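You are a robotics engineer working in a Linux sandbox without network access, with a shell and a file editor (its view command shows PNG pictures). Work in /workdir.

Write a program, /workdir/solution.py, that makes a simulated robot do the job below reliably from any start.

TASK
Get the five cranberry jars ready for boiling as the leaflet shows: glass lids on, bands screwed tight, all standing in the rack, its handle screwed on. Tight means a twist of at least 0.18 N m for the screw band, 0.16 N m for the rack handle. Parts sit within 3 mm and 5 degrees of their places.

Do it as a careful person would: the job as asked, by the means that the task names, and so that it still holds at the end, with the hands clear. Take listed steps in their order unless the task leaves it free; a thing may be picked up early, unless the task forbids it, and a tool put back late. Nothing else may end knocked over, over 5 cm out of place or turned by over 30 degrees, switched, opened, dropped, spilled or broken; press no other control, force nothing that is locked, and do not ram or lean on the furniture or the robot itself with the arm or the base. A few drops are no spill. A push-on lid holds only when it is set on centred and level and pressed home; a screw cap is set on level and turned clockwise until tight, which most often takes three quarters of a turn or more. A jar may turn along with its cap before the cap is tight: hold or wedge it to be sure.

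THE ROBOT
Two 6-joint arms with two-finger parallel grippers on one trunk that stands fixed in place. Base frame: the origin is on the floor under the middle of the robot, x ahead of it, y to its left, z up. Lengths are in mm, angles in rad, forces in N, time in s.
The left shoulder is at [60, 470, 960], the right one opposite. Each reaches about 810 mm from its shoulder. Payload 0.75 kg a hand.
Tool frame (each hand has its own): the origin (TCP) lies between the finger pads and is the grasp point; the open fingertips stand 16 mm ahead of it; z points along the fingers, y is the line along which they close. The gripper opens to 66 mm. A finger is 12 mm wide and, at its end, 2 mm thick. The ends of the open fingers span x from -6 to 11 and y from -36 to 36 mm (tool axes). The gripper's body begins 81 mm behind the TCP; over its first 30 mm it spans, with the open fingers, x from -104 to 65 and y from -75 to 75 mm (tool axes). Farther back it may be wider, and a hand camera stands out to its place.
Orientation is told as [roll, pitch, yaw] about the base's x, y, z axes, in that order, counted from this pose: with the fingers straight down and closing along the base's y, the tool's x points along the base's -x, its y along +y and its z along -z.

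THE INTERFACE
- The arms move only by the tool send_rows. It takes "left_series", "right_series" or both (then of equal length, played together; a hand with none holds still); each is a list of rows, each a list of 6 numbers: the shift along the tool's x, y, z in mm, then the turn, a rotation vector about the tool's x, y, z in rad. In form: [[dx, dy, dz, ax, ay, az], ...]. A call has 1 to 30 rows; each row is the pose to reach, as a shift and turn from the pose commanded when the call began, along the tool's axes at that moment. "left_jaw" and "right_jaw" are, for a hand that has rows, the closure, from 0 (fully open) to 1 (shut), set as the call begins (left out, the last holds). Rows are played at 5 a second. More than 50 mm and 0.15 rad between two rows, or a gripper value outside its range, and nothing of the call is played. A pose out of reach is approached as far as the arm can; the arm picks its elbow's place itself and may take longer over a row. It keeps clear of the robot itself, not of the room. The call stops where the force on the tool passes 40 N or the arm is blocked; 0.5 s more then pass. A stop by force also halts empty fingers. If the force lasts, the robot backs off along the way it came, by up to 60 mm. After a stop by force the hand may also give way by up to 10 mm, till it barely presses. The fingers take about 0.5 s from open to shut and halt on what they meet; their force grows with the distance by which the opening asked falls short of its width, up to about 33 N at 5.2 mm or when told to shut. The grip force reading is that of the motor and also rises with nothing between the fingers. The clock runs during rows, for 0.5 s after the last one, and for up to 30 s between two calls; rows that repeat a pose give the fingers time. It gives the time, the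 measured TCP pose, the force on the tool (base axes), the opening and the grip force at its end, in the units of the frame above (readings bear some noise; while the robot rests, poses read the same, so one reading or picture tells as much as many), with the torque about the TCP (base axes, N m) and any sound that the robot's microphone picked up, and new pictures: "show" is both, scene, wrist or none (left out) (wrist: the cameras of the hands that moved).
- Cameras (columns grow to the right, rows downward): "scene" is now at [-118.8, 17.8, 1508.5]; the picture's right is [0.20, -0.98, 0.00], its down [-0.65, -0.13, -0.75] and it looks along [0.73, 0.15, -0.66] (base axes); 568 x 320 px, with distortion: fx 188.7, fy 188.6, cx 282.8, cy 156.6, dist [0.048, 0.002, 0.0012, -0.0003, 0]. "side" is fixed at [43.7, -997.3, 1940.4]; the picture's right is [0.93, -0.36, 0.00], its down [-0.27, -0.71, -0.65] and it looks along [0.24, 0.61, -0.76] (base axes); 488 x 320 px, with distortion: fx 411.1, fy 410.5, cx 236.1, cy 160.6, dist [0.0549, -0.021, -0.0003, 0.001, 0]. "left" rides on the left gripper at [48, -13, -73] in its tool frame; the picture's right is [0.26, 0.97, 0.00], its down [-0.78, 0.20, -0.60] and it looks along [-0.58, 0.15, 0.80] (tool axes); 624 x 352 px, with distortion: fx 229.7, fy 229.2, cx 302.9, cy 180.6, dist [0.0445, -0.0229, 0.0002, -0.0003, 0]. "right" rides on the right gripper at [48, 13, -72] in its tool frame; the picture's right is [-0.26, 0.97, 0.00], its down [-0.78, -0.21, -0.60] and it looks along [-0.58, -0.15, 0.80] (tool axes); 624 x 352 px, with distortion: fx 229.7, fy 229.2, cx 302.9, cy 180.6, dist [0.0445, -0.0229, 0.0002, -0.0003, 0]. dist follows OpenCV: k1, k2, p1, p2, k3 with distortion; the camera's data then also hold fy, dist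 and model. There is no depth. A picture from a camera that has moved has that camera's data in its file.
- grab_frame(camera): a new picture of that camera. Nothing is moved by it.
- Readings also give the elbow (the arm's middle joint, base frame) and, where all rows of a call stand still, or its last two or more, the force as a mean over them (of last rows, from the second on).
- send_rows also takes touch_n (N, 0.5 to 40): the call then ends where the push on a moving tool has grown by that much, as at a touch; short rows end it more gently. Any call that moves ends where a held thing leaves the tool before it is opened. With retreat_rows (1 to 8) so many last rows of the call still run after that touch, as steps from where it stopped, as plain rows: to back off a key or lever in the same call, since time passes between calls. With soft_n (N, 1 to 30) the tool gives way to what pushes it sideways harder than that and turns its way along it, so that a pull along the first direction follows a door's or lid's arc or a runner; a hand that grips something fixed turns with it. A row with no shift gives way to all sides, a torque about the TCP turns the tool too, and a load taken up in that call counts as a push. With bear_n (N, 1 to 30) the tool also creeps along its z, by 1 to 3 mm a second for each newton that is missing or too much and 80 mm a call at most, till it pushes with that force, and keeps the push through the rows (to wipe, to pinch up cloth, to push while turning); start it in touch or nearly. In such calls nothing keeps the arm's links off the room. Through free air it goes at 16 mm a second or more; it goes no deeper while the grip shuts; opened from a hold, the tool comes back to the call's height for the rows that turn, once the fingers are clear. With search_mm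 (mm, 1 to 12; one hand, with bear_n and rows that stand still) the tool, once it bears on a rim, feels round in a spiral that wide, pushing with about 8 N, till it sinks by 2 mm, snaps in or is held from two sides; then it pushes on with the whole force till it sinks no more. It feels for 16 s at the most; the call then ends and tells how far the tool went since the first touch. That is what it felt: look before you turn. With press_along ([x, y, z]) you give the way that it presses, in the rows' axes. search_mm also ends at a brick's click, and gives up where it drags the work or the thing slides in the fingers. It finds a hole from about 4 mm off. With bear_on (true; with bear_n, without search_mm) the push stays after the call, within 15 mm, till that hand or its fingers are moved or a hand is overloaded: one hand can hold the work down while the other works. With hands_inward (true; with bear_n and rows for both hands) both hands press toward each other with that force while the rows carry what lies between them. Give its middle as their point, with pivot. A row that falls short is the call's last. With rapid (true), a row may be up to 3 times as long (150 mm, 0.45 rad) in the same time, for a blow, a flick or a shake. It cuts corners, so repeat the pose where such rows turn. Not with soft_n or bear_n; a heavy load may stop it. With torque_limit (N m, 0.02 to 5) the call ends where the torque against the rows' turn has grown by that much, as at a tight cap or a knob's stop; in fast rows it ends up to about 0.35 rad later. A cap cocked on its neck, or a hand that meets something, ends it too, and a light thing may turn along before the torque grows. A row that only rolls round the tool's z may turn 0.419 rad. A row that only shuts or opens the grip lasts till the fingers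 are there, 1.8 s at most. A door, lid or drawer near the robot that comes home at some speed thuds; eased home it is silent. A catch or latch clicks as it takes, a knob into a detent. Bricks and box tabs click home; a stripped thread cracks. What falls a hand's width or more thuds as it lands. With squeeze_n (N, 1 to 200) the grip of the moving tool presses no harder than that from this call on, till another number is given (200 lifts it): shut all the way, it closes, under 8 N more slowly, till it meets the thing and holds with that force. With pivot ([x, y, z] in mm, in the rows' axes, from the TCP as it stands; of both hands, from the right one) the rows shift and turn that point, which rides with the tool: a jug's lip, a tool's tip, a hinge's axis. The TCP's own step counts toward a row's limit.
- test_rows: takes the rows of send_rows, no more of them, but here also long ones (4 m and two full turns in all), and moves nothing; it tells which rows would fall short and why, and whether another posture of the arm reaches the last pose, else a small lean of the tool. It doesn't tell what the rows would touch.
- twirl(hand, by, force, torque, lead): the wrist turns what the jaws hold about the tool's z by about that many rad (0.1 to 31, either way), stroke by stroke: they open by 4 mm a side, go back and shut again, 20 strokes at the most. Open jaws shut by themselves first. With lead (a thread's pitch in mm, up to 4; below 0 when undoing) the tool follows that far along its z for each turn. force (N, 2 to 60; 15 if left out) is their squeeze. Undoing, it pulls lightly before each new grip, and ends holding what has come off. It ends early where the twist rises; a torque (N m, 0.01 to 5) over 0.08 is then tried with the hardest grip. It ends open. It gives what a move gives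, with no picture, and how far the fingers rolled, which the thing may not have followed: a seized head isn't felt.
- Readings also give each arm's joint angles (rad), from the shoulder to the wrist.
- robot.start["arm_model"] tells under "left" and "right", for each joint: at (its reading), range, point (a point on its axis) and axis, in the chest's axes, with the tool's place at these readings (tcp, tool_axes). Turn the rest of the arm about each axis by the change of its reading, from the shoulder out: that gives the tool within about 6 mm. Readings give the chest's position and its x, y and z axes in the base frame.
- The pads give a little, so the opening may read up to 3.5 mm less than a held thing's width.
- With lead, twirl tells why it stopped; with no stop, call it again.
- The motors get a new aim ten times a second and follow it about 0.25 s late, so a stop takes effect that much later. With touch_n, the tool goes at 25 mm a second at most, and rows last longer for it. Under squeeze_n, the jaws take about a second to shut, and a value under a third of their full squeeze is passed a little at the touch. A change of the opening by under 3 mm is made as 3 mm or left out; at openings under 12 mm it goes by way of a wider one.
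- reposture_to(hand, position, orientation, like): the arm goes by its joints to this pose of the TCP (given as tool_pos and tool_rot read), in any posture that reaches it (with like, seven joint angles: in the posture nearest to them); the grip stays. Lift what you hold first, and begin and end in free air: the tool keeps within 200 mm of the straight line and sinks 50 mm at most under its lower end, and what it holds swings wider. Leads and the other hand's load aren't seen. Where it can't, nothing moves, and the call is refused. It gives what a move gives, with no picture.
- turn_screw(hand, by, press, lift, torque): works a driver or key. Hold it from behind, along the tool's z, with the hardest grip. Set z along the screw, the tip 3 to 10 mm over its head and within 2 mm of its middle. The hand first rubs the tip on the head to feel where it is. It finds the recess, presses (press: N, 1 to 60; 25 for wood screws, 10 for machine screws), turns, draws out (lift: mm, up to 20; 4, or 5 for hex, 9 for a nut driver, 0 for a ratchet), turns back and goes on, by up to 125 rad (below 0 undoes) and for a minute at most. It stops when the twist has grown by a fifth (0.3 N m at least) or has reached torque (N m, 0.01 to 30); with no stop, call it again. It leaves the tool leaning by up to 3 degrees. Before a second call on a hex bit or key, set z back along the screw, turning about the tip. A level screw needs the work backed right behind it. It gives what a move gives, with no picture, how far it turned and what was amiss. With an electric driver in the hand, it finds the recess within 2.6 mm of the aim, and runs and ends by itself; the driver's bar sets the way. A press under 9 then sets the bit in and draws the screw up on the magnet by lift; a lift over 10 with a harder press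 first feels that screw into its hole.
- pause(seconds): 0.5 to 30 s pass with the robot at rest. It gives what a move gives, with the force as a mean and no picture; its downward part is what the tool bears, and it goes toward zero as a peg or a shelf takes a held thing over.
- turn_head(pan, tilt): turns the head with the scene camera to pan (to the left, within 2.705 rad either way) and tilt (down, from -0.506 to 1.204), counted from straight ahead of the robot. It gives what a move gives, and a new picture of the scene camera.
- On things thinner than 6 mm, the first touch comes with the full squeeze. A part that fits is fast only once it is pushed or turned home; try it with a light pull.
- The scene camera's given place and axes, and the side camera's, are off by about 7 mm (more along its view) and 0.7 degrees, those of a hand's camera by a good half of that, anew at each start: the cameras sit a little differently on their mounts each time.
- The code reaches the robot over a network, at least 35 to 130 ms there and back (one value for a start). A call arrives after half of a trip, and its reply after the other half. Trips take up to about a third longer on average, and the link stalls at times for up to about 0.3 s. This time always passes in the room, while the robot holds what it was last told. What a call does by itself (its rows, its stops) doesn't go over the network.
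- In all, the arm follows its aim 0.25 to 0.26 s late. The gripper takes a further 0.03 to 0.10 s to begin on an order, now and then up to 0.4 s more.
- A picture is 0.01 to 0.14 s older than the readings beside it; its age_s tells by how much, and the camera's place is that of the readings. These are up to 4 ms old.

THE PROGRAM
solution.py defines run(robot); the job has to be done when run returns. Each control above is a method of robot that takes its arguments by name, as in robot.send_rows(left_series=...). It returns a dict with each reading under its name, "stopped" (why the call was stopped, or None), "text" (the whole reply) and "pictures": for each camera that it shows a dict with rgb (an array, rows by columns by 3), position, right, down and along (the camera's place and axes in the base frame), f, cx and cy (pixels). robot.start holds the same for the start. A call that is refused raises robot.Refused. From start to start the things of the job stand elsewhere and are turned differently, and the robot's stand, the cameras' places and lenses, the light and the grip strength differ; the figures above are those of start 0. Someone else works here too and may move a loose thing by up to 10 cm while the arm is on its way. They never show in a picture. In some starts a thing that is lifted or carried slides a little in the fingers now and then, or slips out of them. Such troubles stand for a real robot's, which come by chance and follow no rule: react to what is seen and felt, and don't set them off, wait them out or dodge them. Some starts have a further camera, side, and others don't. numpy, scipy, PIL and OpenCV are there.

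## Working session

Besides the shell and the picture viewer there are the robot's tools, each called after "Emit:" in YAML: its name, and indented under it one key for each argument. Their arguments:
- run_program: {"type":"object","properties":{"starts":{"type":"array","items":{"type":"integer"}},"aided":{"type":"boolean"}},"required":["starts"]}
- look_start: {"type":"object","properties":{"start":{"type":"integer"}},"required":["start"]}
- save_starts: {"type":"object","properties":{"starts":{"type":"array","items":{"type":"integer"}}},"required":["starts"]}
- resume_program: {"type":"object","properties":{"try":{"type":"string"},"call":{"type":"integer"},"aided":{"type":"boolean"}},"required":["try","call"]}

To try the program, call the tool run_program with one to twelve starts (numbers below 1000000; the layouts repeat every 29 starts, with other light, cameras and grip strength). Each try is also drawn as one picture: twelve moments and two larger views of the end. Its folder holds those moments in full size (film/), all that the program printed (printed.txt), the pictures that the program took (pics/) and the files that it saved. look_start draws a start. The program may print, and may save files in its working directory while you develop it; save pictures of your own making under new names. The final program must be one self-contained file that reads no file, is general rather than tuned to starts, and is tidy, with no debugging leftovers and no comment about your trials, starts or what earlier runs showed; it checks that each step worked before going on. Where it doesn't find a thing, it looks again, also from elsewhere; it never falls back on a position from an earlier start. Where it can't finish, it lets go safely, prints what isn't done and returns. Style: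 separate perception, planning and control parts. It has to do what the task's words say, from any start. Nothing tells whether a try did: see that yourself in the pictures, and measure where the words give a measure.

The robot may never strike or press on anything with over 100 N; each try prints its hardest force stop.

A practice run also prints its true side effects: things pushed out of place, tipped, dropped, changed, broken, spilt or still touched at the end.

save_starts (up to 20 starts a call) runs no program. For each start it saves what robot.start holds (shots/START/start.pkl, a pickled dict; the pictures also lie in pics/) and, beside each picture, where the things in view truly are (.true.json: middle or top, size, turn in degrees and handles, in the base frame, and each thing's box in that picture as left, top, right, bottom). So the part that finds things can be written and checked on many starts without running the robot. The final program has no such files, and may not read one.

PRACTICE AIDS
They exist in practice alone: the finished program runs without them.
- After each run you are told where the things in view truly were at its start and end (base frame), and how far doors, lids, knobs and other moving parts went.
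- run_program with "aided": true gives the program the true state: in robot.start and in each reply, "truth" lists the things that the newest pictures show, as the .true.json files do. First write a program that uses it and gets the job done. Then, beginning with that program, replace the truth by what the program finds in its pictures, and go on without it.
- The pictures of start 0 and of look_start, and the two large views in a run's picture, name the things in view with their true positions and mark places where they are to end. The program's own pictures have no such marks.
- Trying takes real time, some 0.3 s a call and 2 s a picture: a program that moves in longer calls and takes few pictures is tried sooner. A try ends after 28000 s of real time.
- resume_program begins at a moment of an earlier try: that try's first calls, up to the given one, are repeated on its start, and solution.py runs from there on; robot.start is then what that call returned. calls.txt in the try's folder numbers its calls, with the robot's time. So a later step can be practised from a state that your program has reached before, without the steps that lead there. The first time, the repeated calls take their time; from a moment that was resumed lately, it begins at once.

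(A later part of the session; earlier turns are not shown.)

```bash
cd /workdir && cat /tmp/x2.py; for s in 89 111 145; do echo == $s; grep EXP runs/034_start$s/trace.txt | cut -c1-200; done
```

```text
def _work(job):
    job.attempt(job.survey); job.attempt(job.draw_rack)
    for stage in (1, 2, 3): job.attempt(job.bring_part, stage)
    w = job.world; well = w.rack.stages.index(BANDED); side = 'right'
    arm = job.take_arm(side); foot = w.rack.part(well).foot; axes = wound_back(side, foot)
    view = job.look(arm, foot + (6 + STAND_OFF) * UP - axes @ FINGERTIP, axes)
    part = w.measure_part(view, well, BANDED, spread([2.5, 2.5, 2.5], 0.02)) or w.rack.part(well)
    centre = part.foot * FLAT + (w.floor(side) + 61 + 3) * UP
    def tell(what):
        tr = _LOG[-1][2].get('truth') or []; o = {}
        for n in ('jar', 'band', 'lid', 'rack'):
            c = [x for x in tr if x['name'].endswith(n) and (n == 'rack' or gap(x['centre'], centre) < 15)]
            o[n] = c[0]['yaw'] if c else np.nan
            if n == 'band' and c: o['z'] = c[0]['centre'][2]
        _note('EXP %-14s q6 %4.0f' % (what, np.degrees(-arm.readings[5])), 'F %4.1f T %5.2f' % (arm.push, arm.twist), 'rel %4.0f' % np.degrees(wrap(np.radians(o['band'] - o['jar']))), 'dz %.1f' % (arm.point(ON_AXIS)[2] - centre[2]), o, 'S' if arm.state['stopped'] else '')
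        return o
    tell('loose')
    job.take(arm, centre - axes @ ON_AXIS, axes, DEEP_GRIP)
    def ready(f):
        if arm.roll_left() < 0.9 or arm.has_slid(centre, 6.0):
            arm.relax(); job.regrip(arm, centre, DEEP_GRIP)
        arm.press(f)
    for _ in range(2):
        ready(12.0); arm.roll(2.65, 0.26, show='wrist'); tell('run')
    ready(6.0); arm.roll(1.2, 0.26, show='wrist'); o = tell('run'); spun = 0
    for _ in range(16):
        ready(6.0); arm.roll(0.2, 0.07, show='wrist'); o, before = tell('6 N'), o
        spun += abs(o['jar'] - before['jar']) > 4
        if spun >= 3: break
    for f in (10.0, 14.0):
        for _ in range(3):
            ready(f); arm.roll(0.2, 0.07, show='wrist'); tell('%d N' % f)
    for f, a, s in ((14.0, 0.04, 0.05), (14.0, 0.04, 0.05), (14.0, 0.08, 0.1), (14.0, 0.08, 0.1), (14.0, 0.2, 0.3), (14.0, 0.2, 0.3), (14.0, 0.4, 0.41), (14.0, 0.4, 0.41), (18.0, 0.2, 0.3), (18.0, 0.2, 0.3)):
        ready(f); arm.roll(a, s, show='wrist'); tell('%d N %.2f' % (f, a))
    ready(14.0); arm.roll(0.7, 0.05, torque_limit=STIFF, show='wrist'); tell('slow stop')
    ready(14.0); arm.roll(0.8, 0.26, torque_limit=STIFF, show='wrist'); tell('fast stop')
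    for _ in range(4):
        ready(14.0); arm.roll(-0.12, 0.07, show='wrist'); tell('back')
    for _ in range(3):
        ready(14.0); arm.roll(0.25, 0.13, show='wrist'); tell('again')
    arm.relax(); job.let_go(arm); tell('end')
Job.work = _work
== 89
EXP loose          q6  162 F -1.1 T -0.09 rel   61 dz 54.3 {'jar': -128.0, 'band': -67.0, 'z': 821.0, 'lid': -62.0, 'rack': -87.0} 
EXP run            q6   11 F 11.9 T  0.06 rel  -89 dz -3.7 {'jar': -129.0, 'band': 142.0, 'z': 820.0, 'lid': -62.0, 'rack': -87.0} 
EXP run            q6 -141 F  6.1 T  0.09 rel  121 dz -5.8 {'jar': -130.0, 'band': -9.0, 'z': 818.0, 'lid': -64.0, 'rack': -87.0} 
EXP run            q6   99 F  4.0 T  0.09 rel   52 dz -2.2 {'jar': -130.0, 'band': -78.0, 'z': 817.0, 'lid': -64.0, 'rack': -87.0} 
EXP 6 N            q6   87 F  2.4 T  0.08 rel   41 dz -2.4 {'jar': -131.0, 'band': -90.0, 'z': 817.0, 'lid': -64.0, 'rack': -87.0} 
EXP 6 N            q6   75 F  8.9 T  0.06 rel   30 dz -2.5 {'jar': -131.0, 'band': -101.0, 'z': 817.0, 'lid': -64.0, 'rack': -87.0} 
EXP 6 N            q6   64 F  7.9 T  0.05 rel   19 dz -2.6 {'jar': -131.0, 'band': -112.0, 'z': 817.0, 'lid': -64.0, 'rack': -87.0} 
EXP 6 N            q6   53 F  7.4 T  0.07 rel    7 dz -2.6 {'jar': -131.0, 'band': -124.0, 'z': 817.0, 'lid': -64.0, 'rack': -87.0} 
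EXP 6 N            q6   41 F  6.9 T  0.05 rel   -4 dz -2.7 {'jar': -131.0, 'band': -135.0, 'z': 816.0, 'lid': -65.0, 'rack': -87.0} 
EXP 6 N            q6   30 F  9.3 T  0.01 rel  -16 dz -2.8 {'jar': -131.0, 'band': -147.0, 'z': 816.0, 'lid': -65.0, 'rack': -87.0} 
EXP 6 N            q6   18 F  6.9 T  0.01 rel  -27 dz -2.9 {'jar': -131.0, 'band': -158.0, 'z': 816.0, 'lid': -65.0, 'rack': -87.0} 
EXP 6 N            q6    7 F  7.4 T  0.14 rel  -35 dz -3.4 {'jar': -134.0, 'band': -169.0, 'z': 816.0, 'lid': -68.0, 'rack': -87.0} 
EXP 6 N            q6   -4 F  8.7 T  0.23 rel  -35 dz -3.6 {'jar': -145.0, 'band': 180.0, 'z': 816.0, 'lid': -78.0, 'rack': -87.0} 
EXP 6 N            q6  -16 F  7.5 T  0.20 rel  -36 dz -4.1 {'jar': -155.0, 'band': 169.0, 'z': 816.0, 'lid': -89.0, 'rack': -87.0} 
EXP 6 N            q6  -28 F  3.9 T  0.23 rel  -36 dz -4.2 {'jar': -167.0, 'band': 157.0, 'z': 816.0, 'lid': -100.0, 'rack': -87.0} 
EXP 10 N           q6  -39 F  7.7 T  0.10 rel  -36 dz -7.4 {'jar': -168.0, 'band': 156.0, 'z': 816.0, 'lid': -102.0, 'rack': -87.0} 
EXP 10 N           q6  155 F  6.9 T  0.17 rel  -36 dz -2.0 {'jar': -177.0, 'band': 147.0, 'z': 816.0, 'lid': -111.0, 'rack': -87.0} 
EXP 10 N           q6  144 F  7.2 T  0.22 rel  -36 dz -2.1 {'jar': 172.0, 'band': 136.0, 'z': 816.0, 'lid': -122.0, 'rack': -87.0} 
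EXP 14 N           q6  133 F 11.5 T  0.29 rel  -37 dz -3.0 {'jar': 163.0, 'band': 126.0, 'z': 816.0, 'lid': -131.0, 'rack': -87.0} 
EXP 14 N           q6  121 F  9.6 T  0.26 rel  -36 dz -3.8 {'jar': 152.0, 'band': 116.0, 'z': 816.0, 'lid': -142.0, 'rack': -87.0} 
EXP 14 N           q6  109 F  8.3 T  0.20 rel  -37 dz -7.1 {'jar': 143.0, 'band': 106.0, 'z': 816.0, 'lid': -151.0, 'rack': -87.0} 
EXP 14 N 0.04      q6  108 F 13.7 T  0.35 rel  -37 dz -1.8 {'jar': 141.0, 'band': 104.0, 'z': 816.0, 'lid': -153.0, 'rack': -87.0} 
EXP 14 N 0.04      q6  105 F 11.1 T  0.27 rel  -37 dz -1.8 {'jar': 139.0, 'band': 102.0, 'z': 816.0, 'lid': -155.0, 'rack': -87.0} 
EXP 14 N 0.08      q6  100 F 14.3 T  0.27 rel  -37 dz -2.5 {'jar': 134.0, 'band': 97.0, 'z': 816.0, 'lid': -160.0, 'rack': -87.0} 
EXP 14 N 0.08      q6   96 F 13.0 T  0.25 rel  -38 dz -2.9 {'jar': 130.0, 'band': 92.0, 'z': 816.0, 'lid': -165.0, 'rack': -87.0} 
EXP 14 N 0.20      q6   84 F 11.7 T  0.28 rel  -37 dz -3.9 {'jar': 118.0, 'band': 81.0, 'z': 816.0, 'lid': -176.0, 'rack': -87.0} 
EXP 14 N 0.20      q6   73 F  8.9 T  0.24 rel  -38 dz -4.1 {'jar': 107.0, 'band': 69.0, 'z': 816.0, 'lid': 172.0, 'rack': -87.0} 
EXP 14 N 0.40      q6   50 F 14.0 T  0.28 rel  -37 dz -5.3 {'jar': 83.0, 'band': 46.0, 'z': 816.0, 'lid': 149.0, 'rack': -87.0} 
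EXP 14 N 0.40      q6   27 F 12.2 T  0.27 rel  -38 dz -5.6 {'jar': 61.0, 'band': 23.0, 'z': 816.0, 'lid': 126.0, 'rack': -87.0} 
EXP 18 N 0.20      q6   15 F 13.3 T  0.31 rel  -37 dz -14.7 {'jar': 51.0, 'band': 14.0, 'z': 816.0, 'lid': 117.0, 'rack': -87.0} 
EXP 18 N 0.20      q6    4 F 11.2 T  0.22 rel  -38 dz -11.2 {'jar': 38.0, 'band': 0.0, 'z': 816.0, 'lid': 104.0, 'rack': -87.0} 
EXP slow stop      q6   -1 F  0.8 T -0.07 rel  -38 dz -2.6 {'jar': 33.0, 'band': -5.0, 'z': 816.0, 'lid': 98.0, 'rack': -87.0} S
EXP fast stop      q6  -45 F  2.3 T -0.15 rel  -38 dz -9.0 {'jar': -11.0, 'band': -49.0, 'z': 816.0, 'lid': 55.0, 'rack': -88.0} S
EXP back           q6  173 F 12.1 T -0.36 rel  -38 dz 1.7 {'jar': -5.0, 'band': -43.0, 'z': 816.0, 'lid': 60.0, 'rack': -88.0} 
EXP back           q6  175 F 13.4 T -0.28 rel  -37 dz 1.5 {'jar': -4.0, 'band': -41.0, 'z': 816.0, 'lid': 62.0, 'rack': -87.0} 
EXP back           q6  175 F 13.7 T -0.15 rel  -38 dz 1.2 {'jar': -3.0, 'band': -41.0, 'z': 816.0, 'lid': 62.0, 'rack': -87.0} 
EXP back           q6  175 F 14.7 T -0.05 rel  -37 dz 1.1 {'jar': -3.0, 'band': -40.0, 'z': 816.0, 'lid': 63.0, 'rack': -87.0} 
EXP again          q6  162 F 12.2 T  0.25 rel  -37 dz 0.1 {'jar': -14.0, 'band': -51.0, 'z': 816.0, 'lid': 52.0, 'rack': -87.0} 
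EXP again          q6  148 F 10.8 T  0.25 rel  -38 dz -1.3 {'jar': -27.0, 'band': -65.0, 'z': 816.0, 'lid': 38.0, 'rack': -88.0} 
EXP again          q6  133 F 13.1 T  0.30 rel  -38 dz -1.9 {'jar': -41.0, 'band': -79.0, 'z': 816.0, 'lid': 25.0, 'rack': -88.0} 
EXP end            q6  114 F -3.2 T  0.05 rel  -38 dz 48.0 {'jar': -40.0, 'band': -78.0, 'z': 816.0, 'lid': 26.0, 'rack': -88.0} 
== 111
EXP loose          q6  165 F -1.3 T -0.02 rel   57 dz 56.0 {'jar': -127.0, 'band': -70.0, 'z': 821.0, 'lid': -63.0, 'rack': -9.0} 
EXP run            q6   15 F  8.8 T  0.06 rel  -89 dz -1.5 {'jar': -133.0, 'band': 138.0, 'z': 820.0, 'lid': -68.0, 'rack': -9.0} 
EXP run            q6 -137 F 10.5 T  0.10 rel  119 dz -3.5 {'jar': -133.0, 'band': -14.0, 'z': 818.0, 'lid': -69.0, 'rack': -9.0} 
EXP run            q6   97 F  2.9 T  0.05 rel   60 dz -2.8 {'jar': -143.0, 'band': -83.0, 'z': 818.0, 'lid': -80.0, 'rack': -9.0} 
EXP 6 N            q6   86 F  1.5 T  0.05 rel   49 dz -2.9 {'jar': -143.0, 'band': -94.0, 'z': 818.0, 'lid': -80.0, 'rack': -9.0} 
EXP 6 N            q6   74 F  3.6 T  0.11 rel   39 dz -3.3 {'jar': -144.0, 'band': -105.0, 'z': 818.0, 'lid': -80.0, 'rack': -9.0} 
EXP 6 N            q6   63 F  5.0 T  0.07 rel   28 dz -3.6 {'jar': -145.0, 'band': -117.0, 'z': 817.0, 'lid': -82.0, 'rack': -9.0} 
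EXP 6 N            q6   51 F  5.1 T  0.07 rel   18 dz -3.7 {'jar': -146.0, 'band': -128.0, 'z': 817.0, 'lid': -82.0, 'rack': -9.0} 
EXP 6 N            q6   40 F  5.0 T  0.07 rel    7 dz -3.9 {'jar': -146.0, 'band': -139.0, 'z': 817.0, 'lid': -82.0, 'rack': -9.0} 
EXP 6 N            q6   28 F  5.0 T  0.08 rel   -5 dz -4.1 {'jar': -146.0, 'band': -151.0, 'z': 817.0, 'lid': -83.0, 'rack': -9.0} 
EXP 6 N            q6   17 F  5.2 T  0.05 rel  -17 dz -4.1 {'jar': -146.0, 'band': -163.0, 'z': 817.0, 'lid': -83.0, 'rack': -9.0} 
EXP 6 N            q6    6 F  5.1 T  0.11 rel  -27 dz -4.2 {'jar': -147.0, 'band': -174.0, 'z': 817.0, 'lid': -83.0, 'rack': -9.0} 
EXP 6 N            q6   -6 F  5.2 T  0.11 rel  -36 dz -4.6 {'jar': -149.0, 'band': 175.0, 'z': 817.0, 'lid': -85.0, 'rack': -9.0} 
EXP 6 N            q6  -17 F  5.6 T  0.21 rel  -39 dz -4.5 {'jar': -158.0, 'band': 163.0, 'z': 817.0, 'lid': -95.0, 'rack': -9.0} 
EXP 6 N            q6  -28 F  5.7 T  0.22 rel  -39 dz -4.5 {'jar': -169.0, 'band': 152.0, 'z': 817.0, 'lid': -106.0, 'rack': -9.0} 
EXP 6 N            q6  -40 F  4.6 T  0.21 rel  -39 dz -4.6 {'jar': 180.0, 'band': 141.0, 'z': 817.0, 'lid': -117.0, 'rack': -9.0} 
EXP 10 N           q6  -51 F  6.5 T  0.25 rel  -40 dz -5.4 {'jar': 169.0, 'band': 129.0, 'z': 816.0, 'lid': -128.0, 'rack': -9.0} 
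EXP 10 N           q6  -63 F 11.4 T  0.32 rel  -40 dz -5.6 {'jar': 158.0, 'band': 118.0, 'z': 816.0, 'lid': -139.0, 'rack': -9.0} 
EXP 10 N           q6  -75 F  8.0 T  0.24 rel  -41 dz -5.6 {'jar': 147.0, 'band': 106.0, 'z': 816.0, 'lid': -150.0, 'rack': -9.0} 
EXP 14 N           q6  -86 F 12.5 T  0.34 rel  -41 dz -6.6 {'jar': 137.0, 'band': 96.0, 'z': 816.0, 'lid': -160.0, 'rack': -9.0} 
EXP 14 N           q6  156 F 13.3 T  0.40 rel  -40 dz -0.7 {'jar': 125.0, 'band': 85.0, 'z': 816.0, 'lid': -172.0, 'rack': -9.0} 
EXP 14 N           q6  144 F 13.5 T  0.36 rel  -41 dz -0.8 {'jar': 114.0, 'band': 73.0, 'z': 816.0, 'lid': 177.0, 'rack': -9.0} 
EXP 14 N 0.04      q6  142 F 16.5 T  0.31 rel  -41 dz -0.8 {'jar': 112.0, 'band': 71.0, 'z': 816.0, 'lid': 175.0, 'rack': -9.0} 
EXP 14 N 0.04      q6  139 F 13.4 T  0.33 rel  -42 dz -0.8 {'jar': 110.0, 'band': 68.0, 'z': 816.0, 'lid': 172.0, 'rack': -9.0} 
EXP 14 N 0.08      q6  135 F 12.8 T  0.38 rel  -41 dz -0.9 {'jar': 105.0, 'band': 64.0, 'z': 816.0, 'lid': 168.0, 'rack': -9.0} 
EXP 14 N 0.08      q6  130 F 14.1 T  0.36 rel  -41 dz -1.0 {'jar': 101.0, 'band': 60.0, 'z': 816.0, 'lid': 164.0, 'rack': -9.0} 
EXP 14 N 0.20      q6  119 F 14.0 T  0.42 rel  -42 dz -1.2 {'jar': 90.0, 'band': 48.0, 'z': 816.0, 'lid': 152.0, 'rack': -9.0} 
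EXP 14 N 0.20      q6  108 F 12.7 T  0.33 rel  -41 dz -1.4 {'jar': 78.0, 'band': 37.0, 'z': 816.0, 'lid': 141.0, 'rack': -9.0} 
EXP 14 N 0.40      q6   85 F 12.0 T  0.30 rel  -42 dz -1.6 {'jar': 56.0, 'band': 14.0, 'z': 816.0, 'lid': 118.0, 'rack': -9.0} 
EXP 14 N 0.40      q6   62 F 12.8 T  0.31 rel  -41 dz -1.9 {'jar': 32.0, 'band': -9.0, 'z': 816.0, 'lid': 95.0, 'rack': -9.0} 
EXP 18 N 0.20      q6   50 F 18.3 T  0.44 rel  -42 dz -2.8 {'jar': 21.0, 'band': -21.0, 'z': 816.0, 'lid': 83.0, 'rack': -9.0} 
EXP 18 N 0.20      q6   39 F 16.4 T  0.40 rel  -43 dz -3.9 {'jar': 11.0, 'band': -32.0, 'z': 816.0, 'lid': 73.0, 'rack': -9.0} 
EXP slow stop      q6   -1 F 16.2 T  0.47 rel  -42 dz -4.2 {'jar': -29.0, 'band': -71.0, 'z': 816.0, 'lid': 33.0, 'rack': -9.0} 
EXP fast stop      q6  -47 F 13.9 T  0.43 rel  -43 dz -5.9 {'jar': -75.0, 'band': -118.0, 'z': 816.0, 'lid': -13.0, 'rack': -9.0} 
EXP back           q6  -42 F 12.2 T -0.22 rel  -43 dz -7.0 {'jar': -72.0, 'band': -115.0, 'z': 816.0, 'lid': -10.0, 'rack': -9.0} 
EXP back           q6  172 F 13.5 T -0.27 rel  -43 dz -0.0 {'jar': -66.0, 'band': -109.0, 'z': 816.0, 'lid': -4.0, 'rack': -9.0} 
EXP back           q6  175 F 11.8 T -0.21 rel  -43 dz -0.1 {'jar': -64.0, 'band': -107.0, 'z': 816.0, 'lid': -2.0, 'rack': -9.0} 
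EXP back           q6  175 F 11.8 T  0.01 rel  -42 dz -0.6 {'jar': -64.0, 'band': -106.0, 'z': 816.0, 'lid': -2.0, 'rack': -9.0} 
EXP again          q6  162 F 10.2 T  0.18 rel  -42 dz -0.7 {'jar': -77.0, 'band': -119.0, 'z': 816.0, 'lid': -15.0, 'rack': -9.0} 
EXP again          q6  147 F 13.3 T  0.37 rel  -42 dz -1.0 {'jar': -91.0, 'band': -133.0, 'z': 816.0, 'lid': -29.0, 'rack': -9.0} 
EXP again          q6  133 F 12.0 T  0.35 rel  -42 dz -1.3 {'jar': -105.0, 'band': -147.0, 'z': 816.0, 'lid': -43.0, 'rack': -9.0} 
EXP end            q6  121 F -3.6 T  0.00 rel  -43 dz 46.8 {'jar': -105.0, 'band': -148.0, 'z': 816.0, 'lid': -43.0, 'rack': -9.0} 
== 145
EXP loose          q6  165 F -0.4 T -0.05 rel   64 dz 54.1 {'jar': -128.0, 'band': -64.0, 'z': 821.0, 'lid': -126.0, 'rack': -85.0} 
EXP run            q6   14 F  4.4 T  0.07 rel  -81 dz -2.5 {'jar': -134.0, 'band': 145.0, 'z': 820.0, 'lid': -132.0, 'rack': -85.0} 
EXP run            q6 -138 F 10.2 T  0.07 rel  131 dz -5.4 {'jar': -137.0, 'band': -6.0, 'z': 818.0, 'lid': -135.0, 'rack': -85.0} 
EXP run            q6   98 F  2.6 T  0.09 rel   66 dz -1.2 {'jar': -140.0, 'band': -74.0, 'z': 818.0, 'lid': -137.0, 'rack': -85.0} 
EXP 6 N            q6   87 F  5.0 T  0.10 rel   55 dz -1.3 {'jar': -140.0, 'band': -85.0, 'z': 818.0, 'lid': -138.0, 'rack': -85.0} 
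EXP 6 N            q6   75 F  4.3 T  0.03 rel   44 dz -1.4 {'jar': -140.0, 'band': -96.0, 'z': 817.0, 'lid': -138.0, 'rack': -85.0} 
EXP 6 N            q6   64 F  5.3 T  0.10 rel   32 dz -1.5 {'jar': -140.0, 'band': -108.0, 'z': 817.0, 'lid': -138.0, 'rack': -85.0} 
EXP 6 N            q6   52 F  4.2 T  0.10 rel   22 dz -1.6 {'jar': -141.0, 'band': -119.0, 'z': 817.0, 'lid': -139.0, 'rack': -85.0} 
EXP 6 N            q6   41 F  3.9 T  0.06 rel   11 dz -1.8 {'jar': -141.0, 'band': -130.0, 'z': 817.0, 'lid': -139.0, 'rack': -85.0} 
EXP 6 N            q6   29 F  5.1 T  0.11 rel    0 dz -1.8 {'jar': -142.0, 'band': -142.0, 'z': 817.0, 'lid': -139.0, 'rack': -85.0} 
EXP 6 N            q6   18 F  3.6 T  0.11 rel  -11 dz -1.9 {'jar': -142.0, 'band': -153.0, 'z': 817.0, 'lid': -140.0, 'rack': -85.0} 
EXP 6 N            q6    7 F  3.1 T  0.10 rel  -23 dz -2.0 {'jar': -142.0, 'band': -165.0, 'z': 817.0, 'lid': -140.0, 'rack': -85.0} 
EXP 6 N            q6   -5 F  3.1 T  0.15 rel  -29 dz -2.1 {'jar': -147.0, 'band': -176.0, 'z': 817.0, 'lid': -145.0, 'rack': -85.0} 
EXP 6 N            q6  -16 F  2.3 T  0.14 rel  -29 dz -2.2 {'jar': -158.0, 'band': 173.0, 'z': 817.0, 'lid': -156.0, 'rack': -85.0} 
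EXP 6 N            q6  -28 F  5.9 T  0.24 rel  -31 dz -2.7 {'jar': -167.0, 'band': 162.0, 'z': 817.0, 'lid': -165.0, 'rack': -85.0} 
EXP 10 N           q6  -39 F  8.7 T  0.27 rel  -32 dz -3.6 {'jar': -175.0, 'band': 153.0, 'z': 816.0, 'lid': -173.0, 'rack': -85.0} 
EXP 10 N           q6  -51 F  9.4 T  0.24 rel  -32 dz -4.1 {'jar': 176.0, 'band': 144.0, 'z': 816.0, 'lid': 178.0, 'rack': -85.0} 
EXP 10 N           q6  -62 F 12.5 T  0.27 rel  -32 dz -4.8 {'jar': 166.0, 'band': 134.0, 'z': 816.0, 'lid': 168.0, 'rack': -85.0} 
EXP 14 N           q6  -74 F  8.6 T  0.27 rel  -34 dz -4.9 {'jar': 156.0, 'band': 122.0, 'z': 816.0, 'lid': 157.0, 'rack': -85.0} 
EXP 14 N           q6  -84 F  8.9 T  0.31 rel  -33 dz -5.8 {'jar': 147.0, 'band': 114.0, 'z': 816.0, 'lid': 149.0, 'rack': -85.0} 
EXP 14 N           q6  -96 F  9.4 T  0.26 rel  -34 dz -6.6 {'jar': 137.0, 'band': 103.0, 'z': 816.0, 'lid': 138.0, 'rack': -85.0} 
EXP 14 N 0.04      q6  165 F 15.0 T  0.34 rel  -34 dz -1.9 {'jar': 135.0, 'band': 101.0, 'z': 816.0, 'lid': 136.0, 'rack': -85.0} 
EXP 14 N 0.04      q6  162 F 16.2 T  0.28 rel  -34 dz -2.1 {'jar': 132.0, 'band': 98.0, 'z': 816.0, 'lid': 134.0, 'rack': -85.0} 
EXP 14 N 0.08      q6  158 F 16.3 T  0.37 rel  -34 dz -2.1 {'jar': 128.0, 'band': 94.0, 'z': 816.0, 'lid': 130.0, 'rack': -85.0} 
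EXP 14 N 0.08      q6  154 F 17.3 T  0.39 rel  -34 dz -2.1 {'jar': 124.0, 'band': 90.0, 'z': 816.0, 'lid': 125.0, 'rack': -85.0} 
EXP 14 N 0.20      q6  142 F 15.8 T  0.29 rel  -34 dz -2.6 {'jar': 112.0, 'band': 78.0, 'z': 816.0, 'lid': 113.0, 'rack': -85.0} 
EXP 14 N 0.20      q6  130 F 12.6 T  0.33 rel  -35 dz -3.0 {'jar': 101.0, 'band': 66.0, 'z': 816.0, 'lid': 102.0, 'rack': -85.0} 
EXP 14 N 0.40      q6  108 F 12.7 T  0.29 rel  -34 dz -3.1 {'jar': 78.0, 'band': 44.0, 'z': 816.0, 'lid': 79.0, 'rack': -85.0} 
EXP 14 N 0.40      q6   85 F 11.4 T  0.31 rel  -34 dz -3.2 {'jar': 55.0, 'band': 21.0, 'z': 816.0, 'lid': 56.0, 'rack': -85.0} 
EXP 18 N 0.20      q6   73 F 19.9 T  0.43 rel  -35 dz -4.9 {'jar': 44.0, 'band': 9.0, 'z': 816.0, 'lid': 45.0, 'rack': -85.0} 
EXP 18 N 0.20      q6   62 F 19.0 T  0.41 rel  -34 dz -5.7 {'jar': 32.0, 'band': -2.0, 'z': 816.0, 'lid': 33.0, 'rack': -85.0} 
EXP slow stop      q6   22 F 13.8 T  0.34 rel  -35 dz -6.1 {'jar': -8.0, 'band': -43.0, 'z': 816.0, 'lid': -7.0, 'rack': -85.0} 
EXP fast stop      q6   -3 F  0.0 T -0.10 rel  -35 dz -1.2 {'jar': -34.0, 'band': -69.0, 'z': 816.0, 'lid': -33.0, 'rack': -85.0} S
EXP back           q6    3 F 15.1 T -0.27 rel  -35 dz -1.4 {'jar': -29.0, 'band': -64.0, 'z': 816.0, 'lid': -28.0, 'rack': -85.0} 
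EXP back           q6   10 F 14.4 T -0.21 rel  -35 dz -1.5 {'jar': -23.0, 'band': -58.0, 'z': 816.0, 'lid': -22.0, 'rack': -85.0} 
EXP back           q6   17 F 12.6 T -0.24 rel  -35 dz -1.5 {'jar': -16.0, 'band': -51.0, 'z': 816.0, 'lid': -15.0, 'rack': -85.0} 
EXP back           q6   24 F 12.6 T -0.20 rel  -35 dz -1.8 {'jar': -10.0, 'band': -45.0, 'z': 816.0, 'lid': -9.0, 'rack': -85.0} 
EXP again          q6   11 F 14.6 T  0.33 rel  -35 dz -1.8 {'jar': -22.0, 'band': -57.0, 'z': 816.0, 'lid': -21.0, 'rack': -85.0} 
EXP again          q6   -3 F 11.3 T  0.24 rel  -35 dz -1.9 {'jar': -36.0, 'band': -71.0, 'z': 816.0, 'lid': -35.0, 'rack': -85.0} 
EXP again          q6  -18 F 11.6 T  0.26 rel  -35 dz -2.0 {'jar': -51.0, 'band': -86.0, 'z': 816.0, 'lid': -50.0, 'rack': -85.0} 
EXP end            q6  -18 F -3.5 T -0.04 rel  -35 dz 52.6 {'jar': -51.0, 'band': -86.0, 'z': 816.0, 'lid': -50.0, 'rack': -85.0} 
```

```bash
cd /workdir && cat src/e_world.py; sed -n 1,234p src/d_find.py
```

```text
class World:
    """What is known of the things: the loose parts, the handle, and the rack with its contents."""

    def __init__(self):
        self.loose, self.handle, self.rack = [], None, None
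        self.excess = {side: [0.0] for side in SIDES}  # by how much each arm measured the jars in the rack too high

    def floor(self, side):
        """The height that the table has under the rack, as that arm measures it."""
        return TABLE + np.mean(self.excess[side])

    def rack_for(self, side):
        """The rack, standing level at the height that suits that arm."""
        return replace(self.rack, foot=self.rack.foot * FLAT + self.floor(side) * UP, axis=UP)

    def survey(self, views):
        """Calibrate both arms on these views, and take in the things on which several agree."""
        fixes = [fix for view in views for thing in detect(view, (JAR, LID, BAND)) + [find_rack(view, (EMPTY,) * 5)]
                 if thing is not None for fix in fixes_of(view, thing)]
        calibrations = {view.calibration.side: view.calibration for view in views}
        calibrate_joints([calibrations[side] for side in SIDES], fixes)
        racks = [find_rack(view, (EMPTY,) * 5, 0.3) for view in dict.fromkeys(fix.view for fix in fixes if fix.shape is WELL)]
        self.rack = max((rack for rack in racks if rack is not None), key=lambda rack: rack.match, default=None)
        places = [fix.view.camera.hit(fix.view.camera.axes @ fix.local, fix.height) for fix in fixes]
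        groups = [(fix.shape, [there for other, there in zip(fixes, places) if other.shape is fix.shape and gap(here, there) < 8])
                  for fix, here in zip(fixes, places) if fix.shape is not WELL]
        for shape, group in sorted(groups, key=lambda entry: -len(entry[1])):
            foot = np.mean(group, axis=0) * FLAT + TRAY * UP
            if len(group) > 1 and not self.on_rack(foot) and all(gap(foot, thing.foot) > 35 for thing in self.loose):
                self.loose.append(Thing(shape, foot))
        self.seek_handle(views)

    def on_rack(self, point):
        return self.rack is not None and gap(point, self.rack.foot) < RACK.radius

    def jars(self, but=None):
        """All jars, as they may hide other things."""
        return [thing for thing in self.loose if thing.shape is JAR and thing is not but] + (self.rack.jars() if self.rack else [])

    def seek_handle(self, views):
        self.handle = find_handle(views, self.loose + (self.rack.jars() if self.rack else []), self.handle)
        return self.handle

    def notice(self, view):
        """Take in the loose parts that a view shows from near by."""
        for thing in detect(view, (JAR, LID, BAND), 0.6):
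            if self.on_rack(thing.foot) or not view.near(thing.foot):
                continue
            known = next((other for other in self.loose if gap(other.foot, thing.foot) < 35), None)
            if known is None and view.shows(thing.at(thing.shape.height)[None], self.jars())[0]:
                self.loose.append(Thing(thing.shape, thing.foot * FLAT + TRAY * UP))
            elif known is not None and known.shape is thing.shape and gap(known.foot, thing.foot) > 8:
                known.foot = thing.foot * FLAT + TRAY * UP

    def measure(self, view, thing):
        """A loose part as a close view shows it, standing on tray or table; None if it is gone."""
        blocks = self.jars(but=thing)
        fit = track([view], thing, spread([4, 4, 4], 0.015), blocks=blocks, least=0.4)
        if not looks_right(view, fit):
            return None
        floor = min((TABLE, TRAY), key=lambda height: abs(height - fit.foot[2]))
        if abs(fit.foot[2] - floor) > 5:
            return fit
        top = view.camera.hit(fit.at(thing.shape.height) - view.camera.position, floor + thing.shape.height)
        return track([view], Thing(thing.shape, top - thing.shape.height * UP), spread([1, 1, 0]), (), blocks)

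    def follow_rack(self, view):
        """Update the rack's place from a view; False if the view does not show it."""
        fit = track([view], self.rack_for(view.calibration.side), spread([3, 3, 1.1], 0.006, 0.03), least=0.12)
        if not looks_right(view, fit):
            fit = find_rack(view, self.rack.stages, 0.3)
        self.rack = fit or self.rack
        return fit is not None

    def advance(self, well, stage):
        self.rack.stages = self.rack.stages[:well] + (stage,) + self.rack.stages[well + 1:]

    def obstacles(self, but=None):
        """Upright cylinders (x, y, radius, top) round all things but one, or all but one well."""
        things = [thing for thing in self.loose if thing is not but]
        if self.rack is not None:
            things += [self.rack.part(well) for well in range(5) if well != but]
        cylinders = [[*thing.foot[:2], max(thing.shape.radius, 27), thing.foot[2] + thing.shape.height] for thing in things]
        if self.handle is not None and self.handle is not but:
            cylinders += [[*self.handle.at(z)[:2], radius, self.handle.at(z)[2] + radius]
                          for z, radius in ((10, 12), (35, 10), (55, 10), (80, 10), (KNOB, 19))]
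        return np.array(cylinders).reshape(-1, 4)

    def measure_part(self, view, well, stage, modes):
        """The uppermost part that a well holds at a stage, as a view shows it; None if it does not."""
        side = view.calibration.side
        fit = track([view], self.rack_for(side).part(well, stage), modes, (3, 1.5), self.rack.jars(but=well), least=0.4)
        if not looks_right(view, fit):
            return None
        excess = fit.foot[2] - TABLE - STAGES[stage][1]
        if stage == FILLED and abs(excess) < 5:
            self.excess[side].append(excess)
        return fit

    def measure_seat(self, view, well, stage):
        """Where the part of a stage has to sit, from what a view shows below it; None if it does not."""
        if stage == FILLED:
            below = self.rack.part(well) if self.follow_rack(view) else None
        else:
            below = self.measure_part(view, well, stage - 1, spread([2.5, 2.5, 1.3 if stage == COVERED else 0.5]))
        return None if below is None else below.foot * FLAT + (self.floor(view.calibration.side) + STAGES[stage][1]) * UP


def measure_held(views, held):
    """A thing in the hand as the views show it. The pads keep it in their middle, but it may slide and pivot."""
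    modes = np.diag([2.5, 0.5, 2.0, 0.012, 0.04, 0.0])[:5]
    fit = track(views, held, modes, in_hand=True, least=0.25)
    return fit if fit is not None and fit.match > 0.3 else held


def measure_offered(view, handle, pinch, hinge):
    """The handle that the other hand holds out. It may have slid, and pivoted about the line between that hand's pads."""
    pivot = np.r_[np.cross(hinge, handle.at(HANDLE.height) - pinch), hinge]
    modes = np.vstack([spread([2.0, 2.0, 2.0], 0.01, 0.01), 0.08 * pivot, np.r_[3 * handle.axis, 0, 0, 0]])
    fits = [track([view], replace(handle, foot=pinch + turned @ (handle.foot - pinch), axis=turned @ handle.axis), modes)
            for turned in (turn(angle * hinge) for angle in (0.0, -0.2, 0.2, -0.4, 0.4, -0.6, 0.6))]
    return max((fit for fit in fits if fit is not None and fit.match > 0.25), key=lambda fit: fit.match, default=handle)


def blue_tint(view, pixels):
    """How much bluer than the grey fingers a view is at these pixels."""
    here, fingers = ((colours[:, 2] - colours[:, 0]) / (colours.mean(1) + 5)
                     for colours in (sample(view.colour, pixels), view.colour[view.free == 0]))
    return here - np.median(fingers)


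def socket_meets_cloth(views, handle):
    """Whether the blue cloth shows round the socket of the lying handle."""
    across = unit(np.cross(handle.axis, UP))
    points = np.array([handle.at(height) + aside * across for height in range(-8, 18, 2) for aside in range(-14, 15, 2)])
    return np.mean([blue_tint(view, view.camera.project(points)) > 0.46 for view in views]) > 0.08


def cloth_hangs_from(view, point):
    """Whether a level view shows the blue cloth under a point."""
    across = unit(np.cross(point - view.camera.position, UP))
    points = np.array([point + aside * across - drop * UP for drop in range(10, 36, 3) for aside in range(-18, 19, 3)])
    return np.mean(blue_tint(view, view.camera.project(points)) > 0.3) > 0.2


def sits_right(part, seat):
    """Whether a part that was seen stands level on its seat."""
    return part is not None and gap(part.foot, seat) < 4.5 and -5.5 < part.foot[2] - seat[2] < 3.5 and part.axis[2] > np.cos(0.1)
# ======================================================================================
# Perception: finding things, and the errors of the joints
# ======================================================================================

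CELL = 2.0  # size of a cell in the maps of the workspace
JOINT_ERROR = np.array([0.015, 0.01, 0.012, 0.035, 0.02, 0.04])  # typical lasting errors of the readings
JOINT_SCATTER = np.array([0.001, 0.001, 0.001, 0.002, 0.002, 0.002])  # and what differs from pose to pose
MAP_SIZE = tuple(((WORKSPACE[1] - WORKSPACE[0]) / CELL).astype(int))


def vote_map(camera, edges, shape, height, blur=3.0):
    """For each cell, about the share of a shape's circles that shows with its foot there."""
    rays, onward, weights = edges
    votes, length = np.zeros(np.prod(MAP_SIZE)), 0.0
    for radius, z, part in shape.rings:
        points = camera.hit(rays, height + z)
        steps = camera.hit(onward, height + z) - points
        worth = weights * np.minimum(np.linalg.norm(steps, axis=1), 5.0)
        across = np.cross(unit(steps), UP)
        for outward in (across, -across):
            centres = points - radius * outward
            near = ((camera.position - centres) * outward).sum(1) > 0
            cells = np.round((centres[:, :2] - WORKSPACE[0]) / CELL).astype(int)
            valid = ((cells >= 0) & (cells < MAP_SIZE)).all(1) & ((part == "all") | (near != (part == "far")))
            votes += np.bincount(np.ravel_multi_index(cells[valid].T, MAP_SIZE), worth[valid], len(votes))
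        length += np.pi * radius * (2 if part == "all" else 1)
    return ndimage.gaussian_filter(votes.reshape(MAP_SIZE), blur / CELL) * 2 * np.pi * (blur / CELL) ** 2 / length


def peaks(scores, least, most):
    """The cells that score best within their surroundings, best first."""
    cells = np.argwhere((scores == ndimage.maximum_filter(scores, 15)) & (scores > least))
    return cells[np.argsort(-scores[tuple(cells.T)])[:most]]


def cell_point(cell, height):
    return np.r_[WORKSPACE[0] + CELL * cell, height]


def surface_colours(view, thing, rings, blocks=()):
    """The colours that a view shows along circles on a thing (given like a shape's rings)."""
    camera = view.camera
    points = outline(Thing(Shape("probe", 0, 0, rings, ()), thing.foot, thing.axis), camera.position, 2.5)[0]
    return sample(view.colour, camera.project(points[view.shows(points, blocks)]))


def disc(height, radii=(5.0, 10.0, 15.0)):
    return [(radius, height, "all") for radius in radii]


def share_of(test, colours):
    return test(*colours.T).sum() / (len(colours) + 3)


def cranberry(red, green, blue):
    return (red - green > 0.25 * (red + green + 10)) & (blue > 0.8 * green)


def golden(red, green, blue):
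    return (green - blue > 0.33 * (green + 10)) & (red > 0.95 * green) & (red < 1.45 * green + 22)


def pale(*channels):
    return (np.min(channels, axis=0) > 70) & (np.ptp(channels, axis=0) < 0.33 * np.max(channels, axis=0))


def black(*channels):
    brightest = np.max(channels, axis=0)
    return np.clip((130 - brightest) / 70, 0, 1) * np.clip(2.5 - 7 * np.ptp(channels, axis=0) / (brightest + 25), 0, 1)


def steely(*channels):
    brightest = np.max(channels, axis=0)
    return np.clip(brightest / 130, 0, 1) * np.clip(1.6 - 7 * np.ptp(channels, axis=0) / (brightest + 25), 0, 1)


def looks_right(view, thing):
    """Whether outline and colours suit a thing that is expected there. Level faces may show only glare."""
    if thing is None:
        return False
    shape = thing.shape
    if shape is JAR:
        rings = disc(54.0, (8.0, 16.0)) + [(27.0, 17.0, "facing"), (27.0, 38.0, "facing")]
        return thing.match > 0.36 and share_of(cranberry, surface_colours(view, thing, rings)) > 0.1
    if shape is BAND:
        rings = disc(shape.height, (23.0,)) + [(28.2, 7.0, "facing"), (28.2, 14.0, "facing")]
        return thing.match > 0.5 and share_of(golden, surface_colours(view, thing, rings)) > 0.15
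    if shape is LID:
        middle, rim = (surface_colours(view, thing, rings) for rings in (disc(shape.height), disc(shape.height, (21.0,))))
        on_jar = thing.foot[2] > TRAY + JAR.height / 2  # glass on glass gives only a faint edge
        return thing.match > (0.25 if on_jar else 0.36) and share_of(pale, middle) > 0.6 and share_of(golden, rim) < 0.2
    return thing.match > 0.35


def unmistakable(view, thing):
    """The stricter test for a thing that turns up in a search."""
    if not looks_right(view, thing):
        return False
    if thing.shape is LID:
        greys = surface_colours(view, thing, disc(LID.height, (5.0, 10.0, 15.0, 20.0))).mean(1)
        return thing.match > 0.62 and np.percentile(np.abs(greys / np.median(greys) - 1), 80) < 0.07
    return thing.shape is JAR or thing.match > 0.66


def detect(view, shapes, looseness=1.0):
    """All things of these shapes that one view shows standing on the table or the trays."""
    camera, edges, found = view.camera, view.edge_rays(), []
    for shape in shapes:
        for cell in peaks(vote_map(camera, edges, shape, TRAY), 0.17 if shape is JAR else 0.3, 12):
            fit = track([view], Thing(shape, cell_point(cell, TRAY)), spread([3, 3, 6 * looseness], 0.025 * looseness),
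                        blurs=(2,), least=0.5)
            if unmistakable(view, fit):
                found.append(fit)
    found.sort(key=lambda thing: -thing.match)
    return [thing for i, thing in enumerate(found) if all(gap(thing.foot, other.foot) > 30 for other in found[:i])]


def find_rack(view, stages, looseness=1.0):
    """The rack, where a rim shows together with what its five wells hold; else None."""
    camera, edges = view.camera, view.edge_rays()
    votes = {stage: np.minimum(vote_map(camera, edges, STAGES[stage][0], TABLE + STAGES[stage][1], 4.0), 0.5)
             for stage in set(stages)}
    racks = [Thing(RACK, np.zeros(3), yaw=yaw, stages=stages)
             for yaw in np.arange(0, np.pi * (2 if len(votes) > 1 else 0.4), 0.07)]
    scores = np.array([sum(np.roll(votes[stage], -np.round(rack.part(well).foot[:2] / CELL).astype(int), (0, 1))
                           for well, stage in enumerate(stages)) for rack in racks])
    fits = [track([view], replace(racks[scores[:, cell[0], cell[1]].argmax()], foot=cell_point(cell, TABLE)),
                  spread([4, 4, 8 * looseness], 0.03 * looseness, 0.05), least=0.5)
            for cell in peaks(scores.max(0) + vote_map(camera, edges, RACK, TABLE, 5.0), 0.6, 2)]
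    return max((fit for fit in fits if looks_right(view, fit)), key=lambda fit: fit.match, default=None)


def black_spots(views, height, blocks):
    """Places at a height that the views show black from near by."""
    cells = np.indices(MAP_SIZE)[:, ::2, ::2]
    points = np.c_[WORKSPACE[0] + CELL * cells.reshape(2, -1).T, np.full(cells[0].size, height)]
    total, count = np.zeros(len(points)), np.full(len(points), 0.7)
    for view in views:
        seen = view.shows(points, blocks) & view.near(points)
        total[seen] += black(*sample(view.colour, view.camera.project(points[seen])).T)
        count += seen
    scores = ndimage.gaussian_filter((total / count).reshape(cells[0].shape), 3.5 / CELL)
    return [cell_point(2 * cell, height) for cell in peaks(scores, 0.15, 7)]


def rod_scores(views, knobs, axes, blocks):
    """For each pose of the handle, how far the pictures' edges run along its rod."""
    rods = knobs[..., None, :] - np.linspace(18, 104, 16)[:, None] * axes[..., None, :]
    total, count = np.zeros(knobs.shape[:-1]), 6.0
    for view in views:
        pixels = view.camera.project(rods)
        normals = unit(pixels[..., -1:, ::-1] - pixels[..., :1, ::-1]) * [1, -1]
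        seen = view.shows(rods.reshape(-1, 3), blocks).reshape(rods.shape[:-1])
        total, count = total + (view.agreement(pixels, normals, 2) * seen).sum(-1), count + seen.sum(-1)
    return total / count


def fit_handle(views, guess, modes, blocks=(), expected=True):
    """The handle as the views show it near a guess; None if they do not. As its edges are faint, its colours count too."""
    views, best = [view for view in views if view.near(guess.at(KNOB))], replace(guess, match=0.0)
    for _ in range(3):
        fit = track(views, best, modes, blocks=blocks, least=0.4)
        if fit is None or fit.match < max(best.match, 0.22):
            break
        best = fit
    if best.match == 0:
        return None
    for test, radius, heights in ((steely, 2.0, range(4, 92, 5)), (black, 10.0, (106, 112, 118))):
        rings = [(radius, height, "all") for height in heights]
        best.match += 0.2 * share_of(test, np.vstack([surface_colours(view, best, rings, blocks) for view in views]))
    return best if best.match > (0.47 if expected else 0.62) else None


def find_handle(views, others, expected):
    """The handle, standing on its peg or lying: a black knob from which a rod leads to a socket."""
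    guesses = [] if expected is None else [expected]
    guesses += [Thing(HANDLE, spot - KNOB * UP) for spot in black_spots(views, TRAY + KNOB, others)]
    axes = np.array([[unit(heading(angle) + 0.06 * UP)] * 7 for angle in np.arange(0, 2 * np.pi, 0.05)])
    aside = np.cross(axes, UP) * np.linspace(-10, 10, 7)[:, None]
    for spot in black_spots(views, TRAY + HANDLE.radius, others):
        scores = rod_scores([view for view in views if view.near(spot)], spot + aside, axes, others)
        guesses += [Thing(HANDLE, spot + aside[i, j] - KNOB * axes[i, j], axes[i, j]) for i, j in peaks(scores, 0.1, 3)]
    fits = [fit_handle(views, guess, spread([4, 4, 2], 0.03, 0.03), others, guess is expected) for guess in guesses]
    return max((fit for fit in fits if fit is not None), key=lambda fit: fit.match, default=None)


Fix = namedtuple("Fix", "view shape height local")  # a thing's top: its true height, and where a camera saw it


def fixes_of(view, thing):
    camera = view.camera
    parts, floor = ([thing.part(well) for well in range(5)], TABLE) if thing.shape is RACK else ([thing], TRAY)
    return [Fix(view, part.shape, floor + part.shape.height, (part.at(part.shape.height) - camera.position) @ camera.axes)
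            for part in parts]


def calibrate_joints(calibrations, fixes):
    """Find the joints' errors for which all views agree on where things are, and on their heights.

    Gives the number of pairs of sightings that then agree.
    """
    views = list(dict.fromkeys(fix.view for fix in fixes))
    owner = np.array([views.index(fix.view) for fix in fixes])
    kinds = np.array([fix.shape.name for fix in fixes])
    first, second = np.nonzero((kinds[:, None] == kinds) & (owner[:, None] < owner))
    spreads = np.r_[JOINT_ERROR, JOINT_ERROR, np.tile(JOINT_SCATTER, len(views))]
    errors = np.zeros((2 + len(views), 6))  # of both arms, then what each single view adds
    for width in np.repeat((22, 14, 8, 5, 3), 3):
        points, slopes, depths = [], np.zeros((len(fixes), 3, *errors.shape)), []
        for i, fix in enumerate(fixes):
            calibration, own = fix.view.calibration, 2 + owner[i]
            arm, joints = SIDES.index(calibration.side), fix.view.joints + errors[own]
            camera = calibration.camera(joints)
            ray = camera.axes @ fix.local
            point = camera.hit(ray, fix.height)
            motion = jacobian(calibration.side, joints + calibration.offsets, point)
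            motion[:2] -= np.outer(ray[:2] / ray[2], motion[2])
            slopes[i, :, arm] = slopes[i, :, own] = motion
            points.append([point[0], point[1], camera.position[2] + ray[2] - fix.height])
            depths.append([-ray[2], np.linalg.norm(ray)])
        points, slopes, (drop, distance) = np.array(points), slopes.reshape(len(fixes), 3, -1), np.array(depths).T
        noise = 0.3 + 0.0015 * distance ** 2 / drop
        apart, variance = (points[first] - points[second])[:, :2], noise[first] ** 2 + noise[second] ** 2
        alike = np.exp(-(apart ** 2).sum(1) / (2 * (width ** 2 + 2 * variance)))
        company = np.bincount(np.r_[first, second], np.r_[alike, alike], len(fixes))
        weights = np.r_[np.repeat(2 * alike / (variance + 0.1 * width ** 2) / (1 + company[first]), 2),
                        1 / ((0.025 * drop) ** 2 + points[:, 2] ** 2)]
        rows = np.vstack([(slopes[first] - slopes[second])[:, :2].reshape(-1, errors.size), slopes[:, 2]])
        pull = rows.T * weights
        errors -= np.linalg.solve(pull @ rows + np.diag(spreads ** -2.0),
                                  pull @ np.r_[apart.ravel(), points[:, 2]] + errors.ravel() / spreads ** 2).reshape(-1, 6)
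        for calibration, offsets in zip(calibrations, errors):
            calibration.offsets = offsets.copy()
    return int((alike > 0.5).sum())
```

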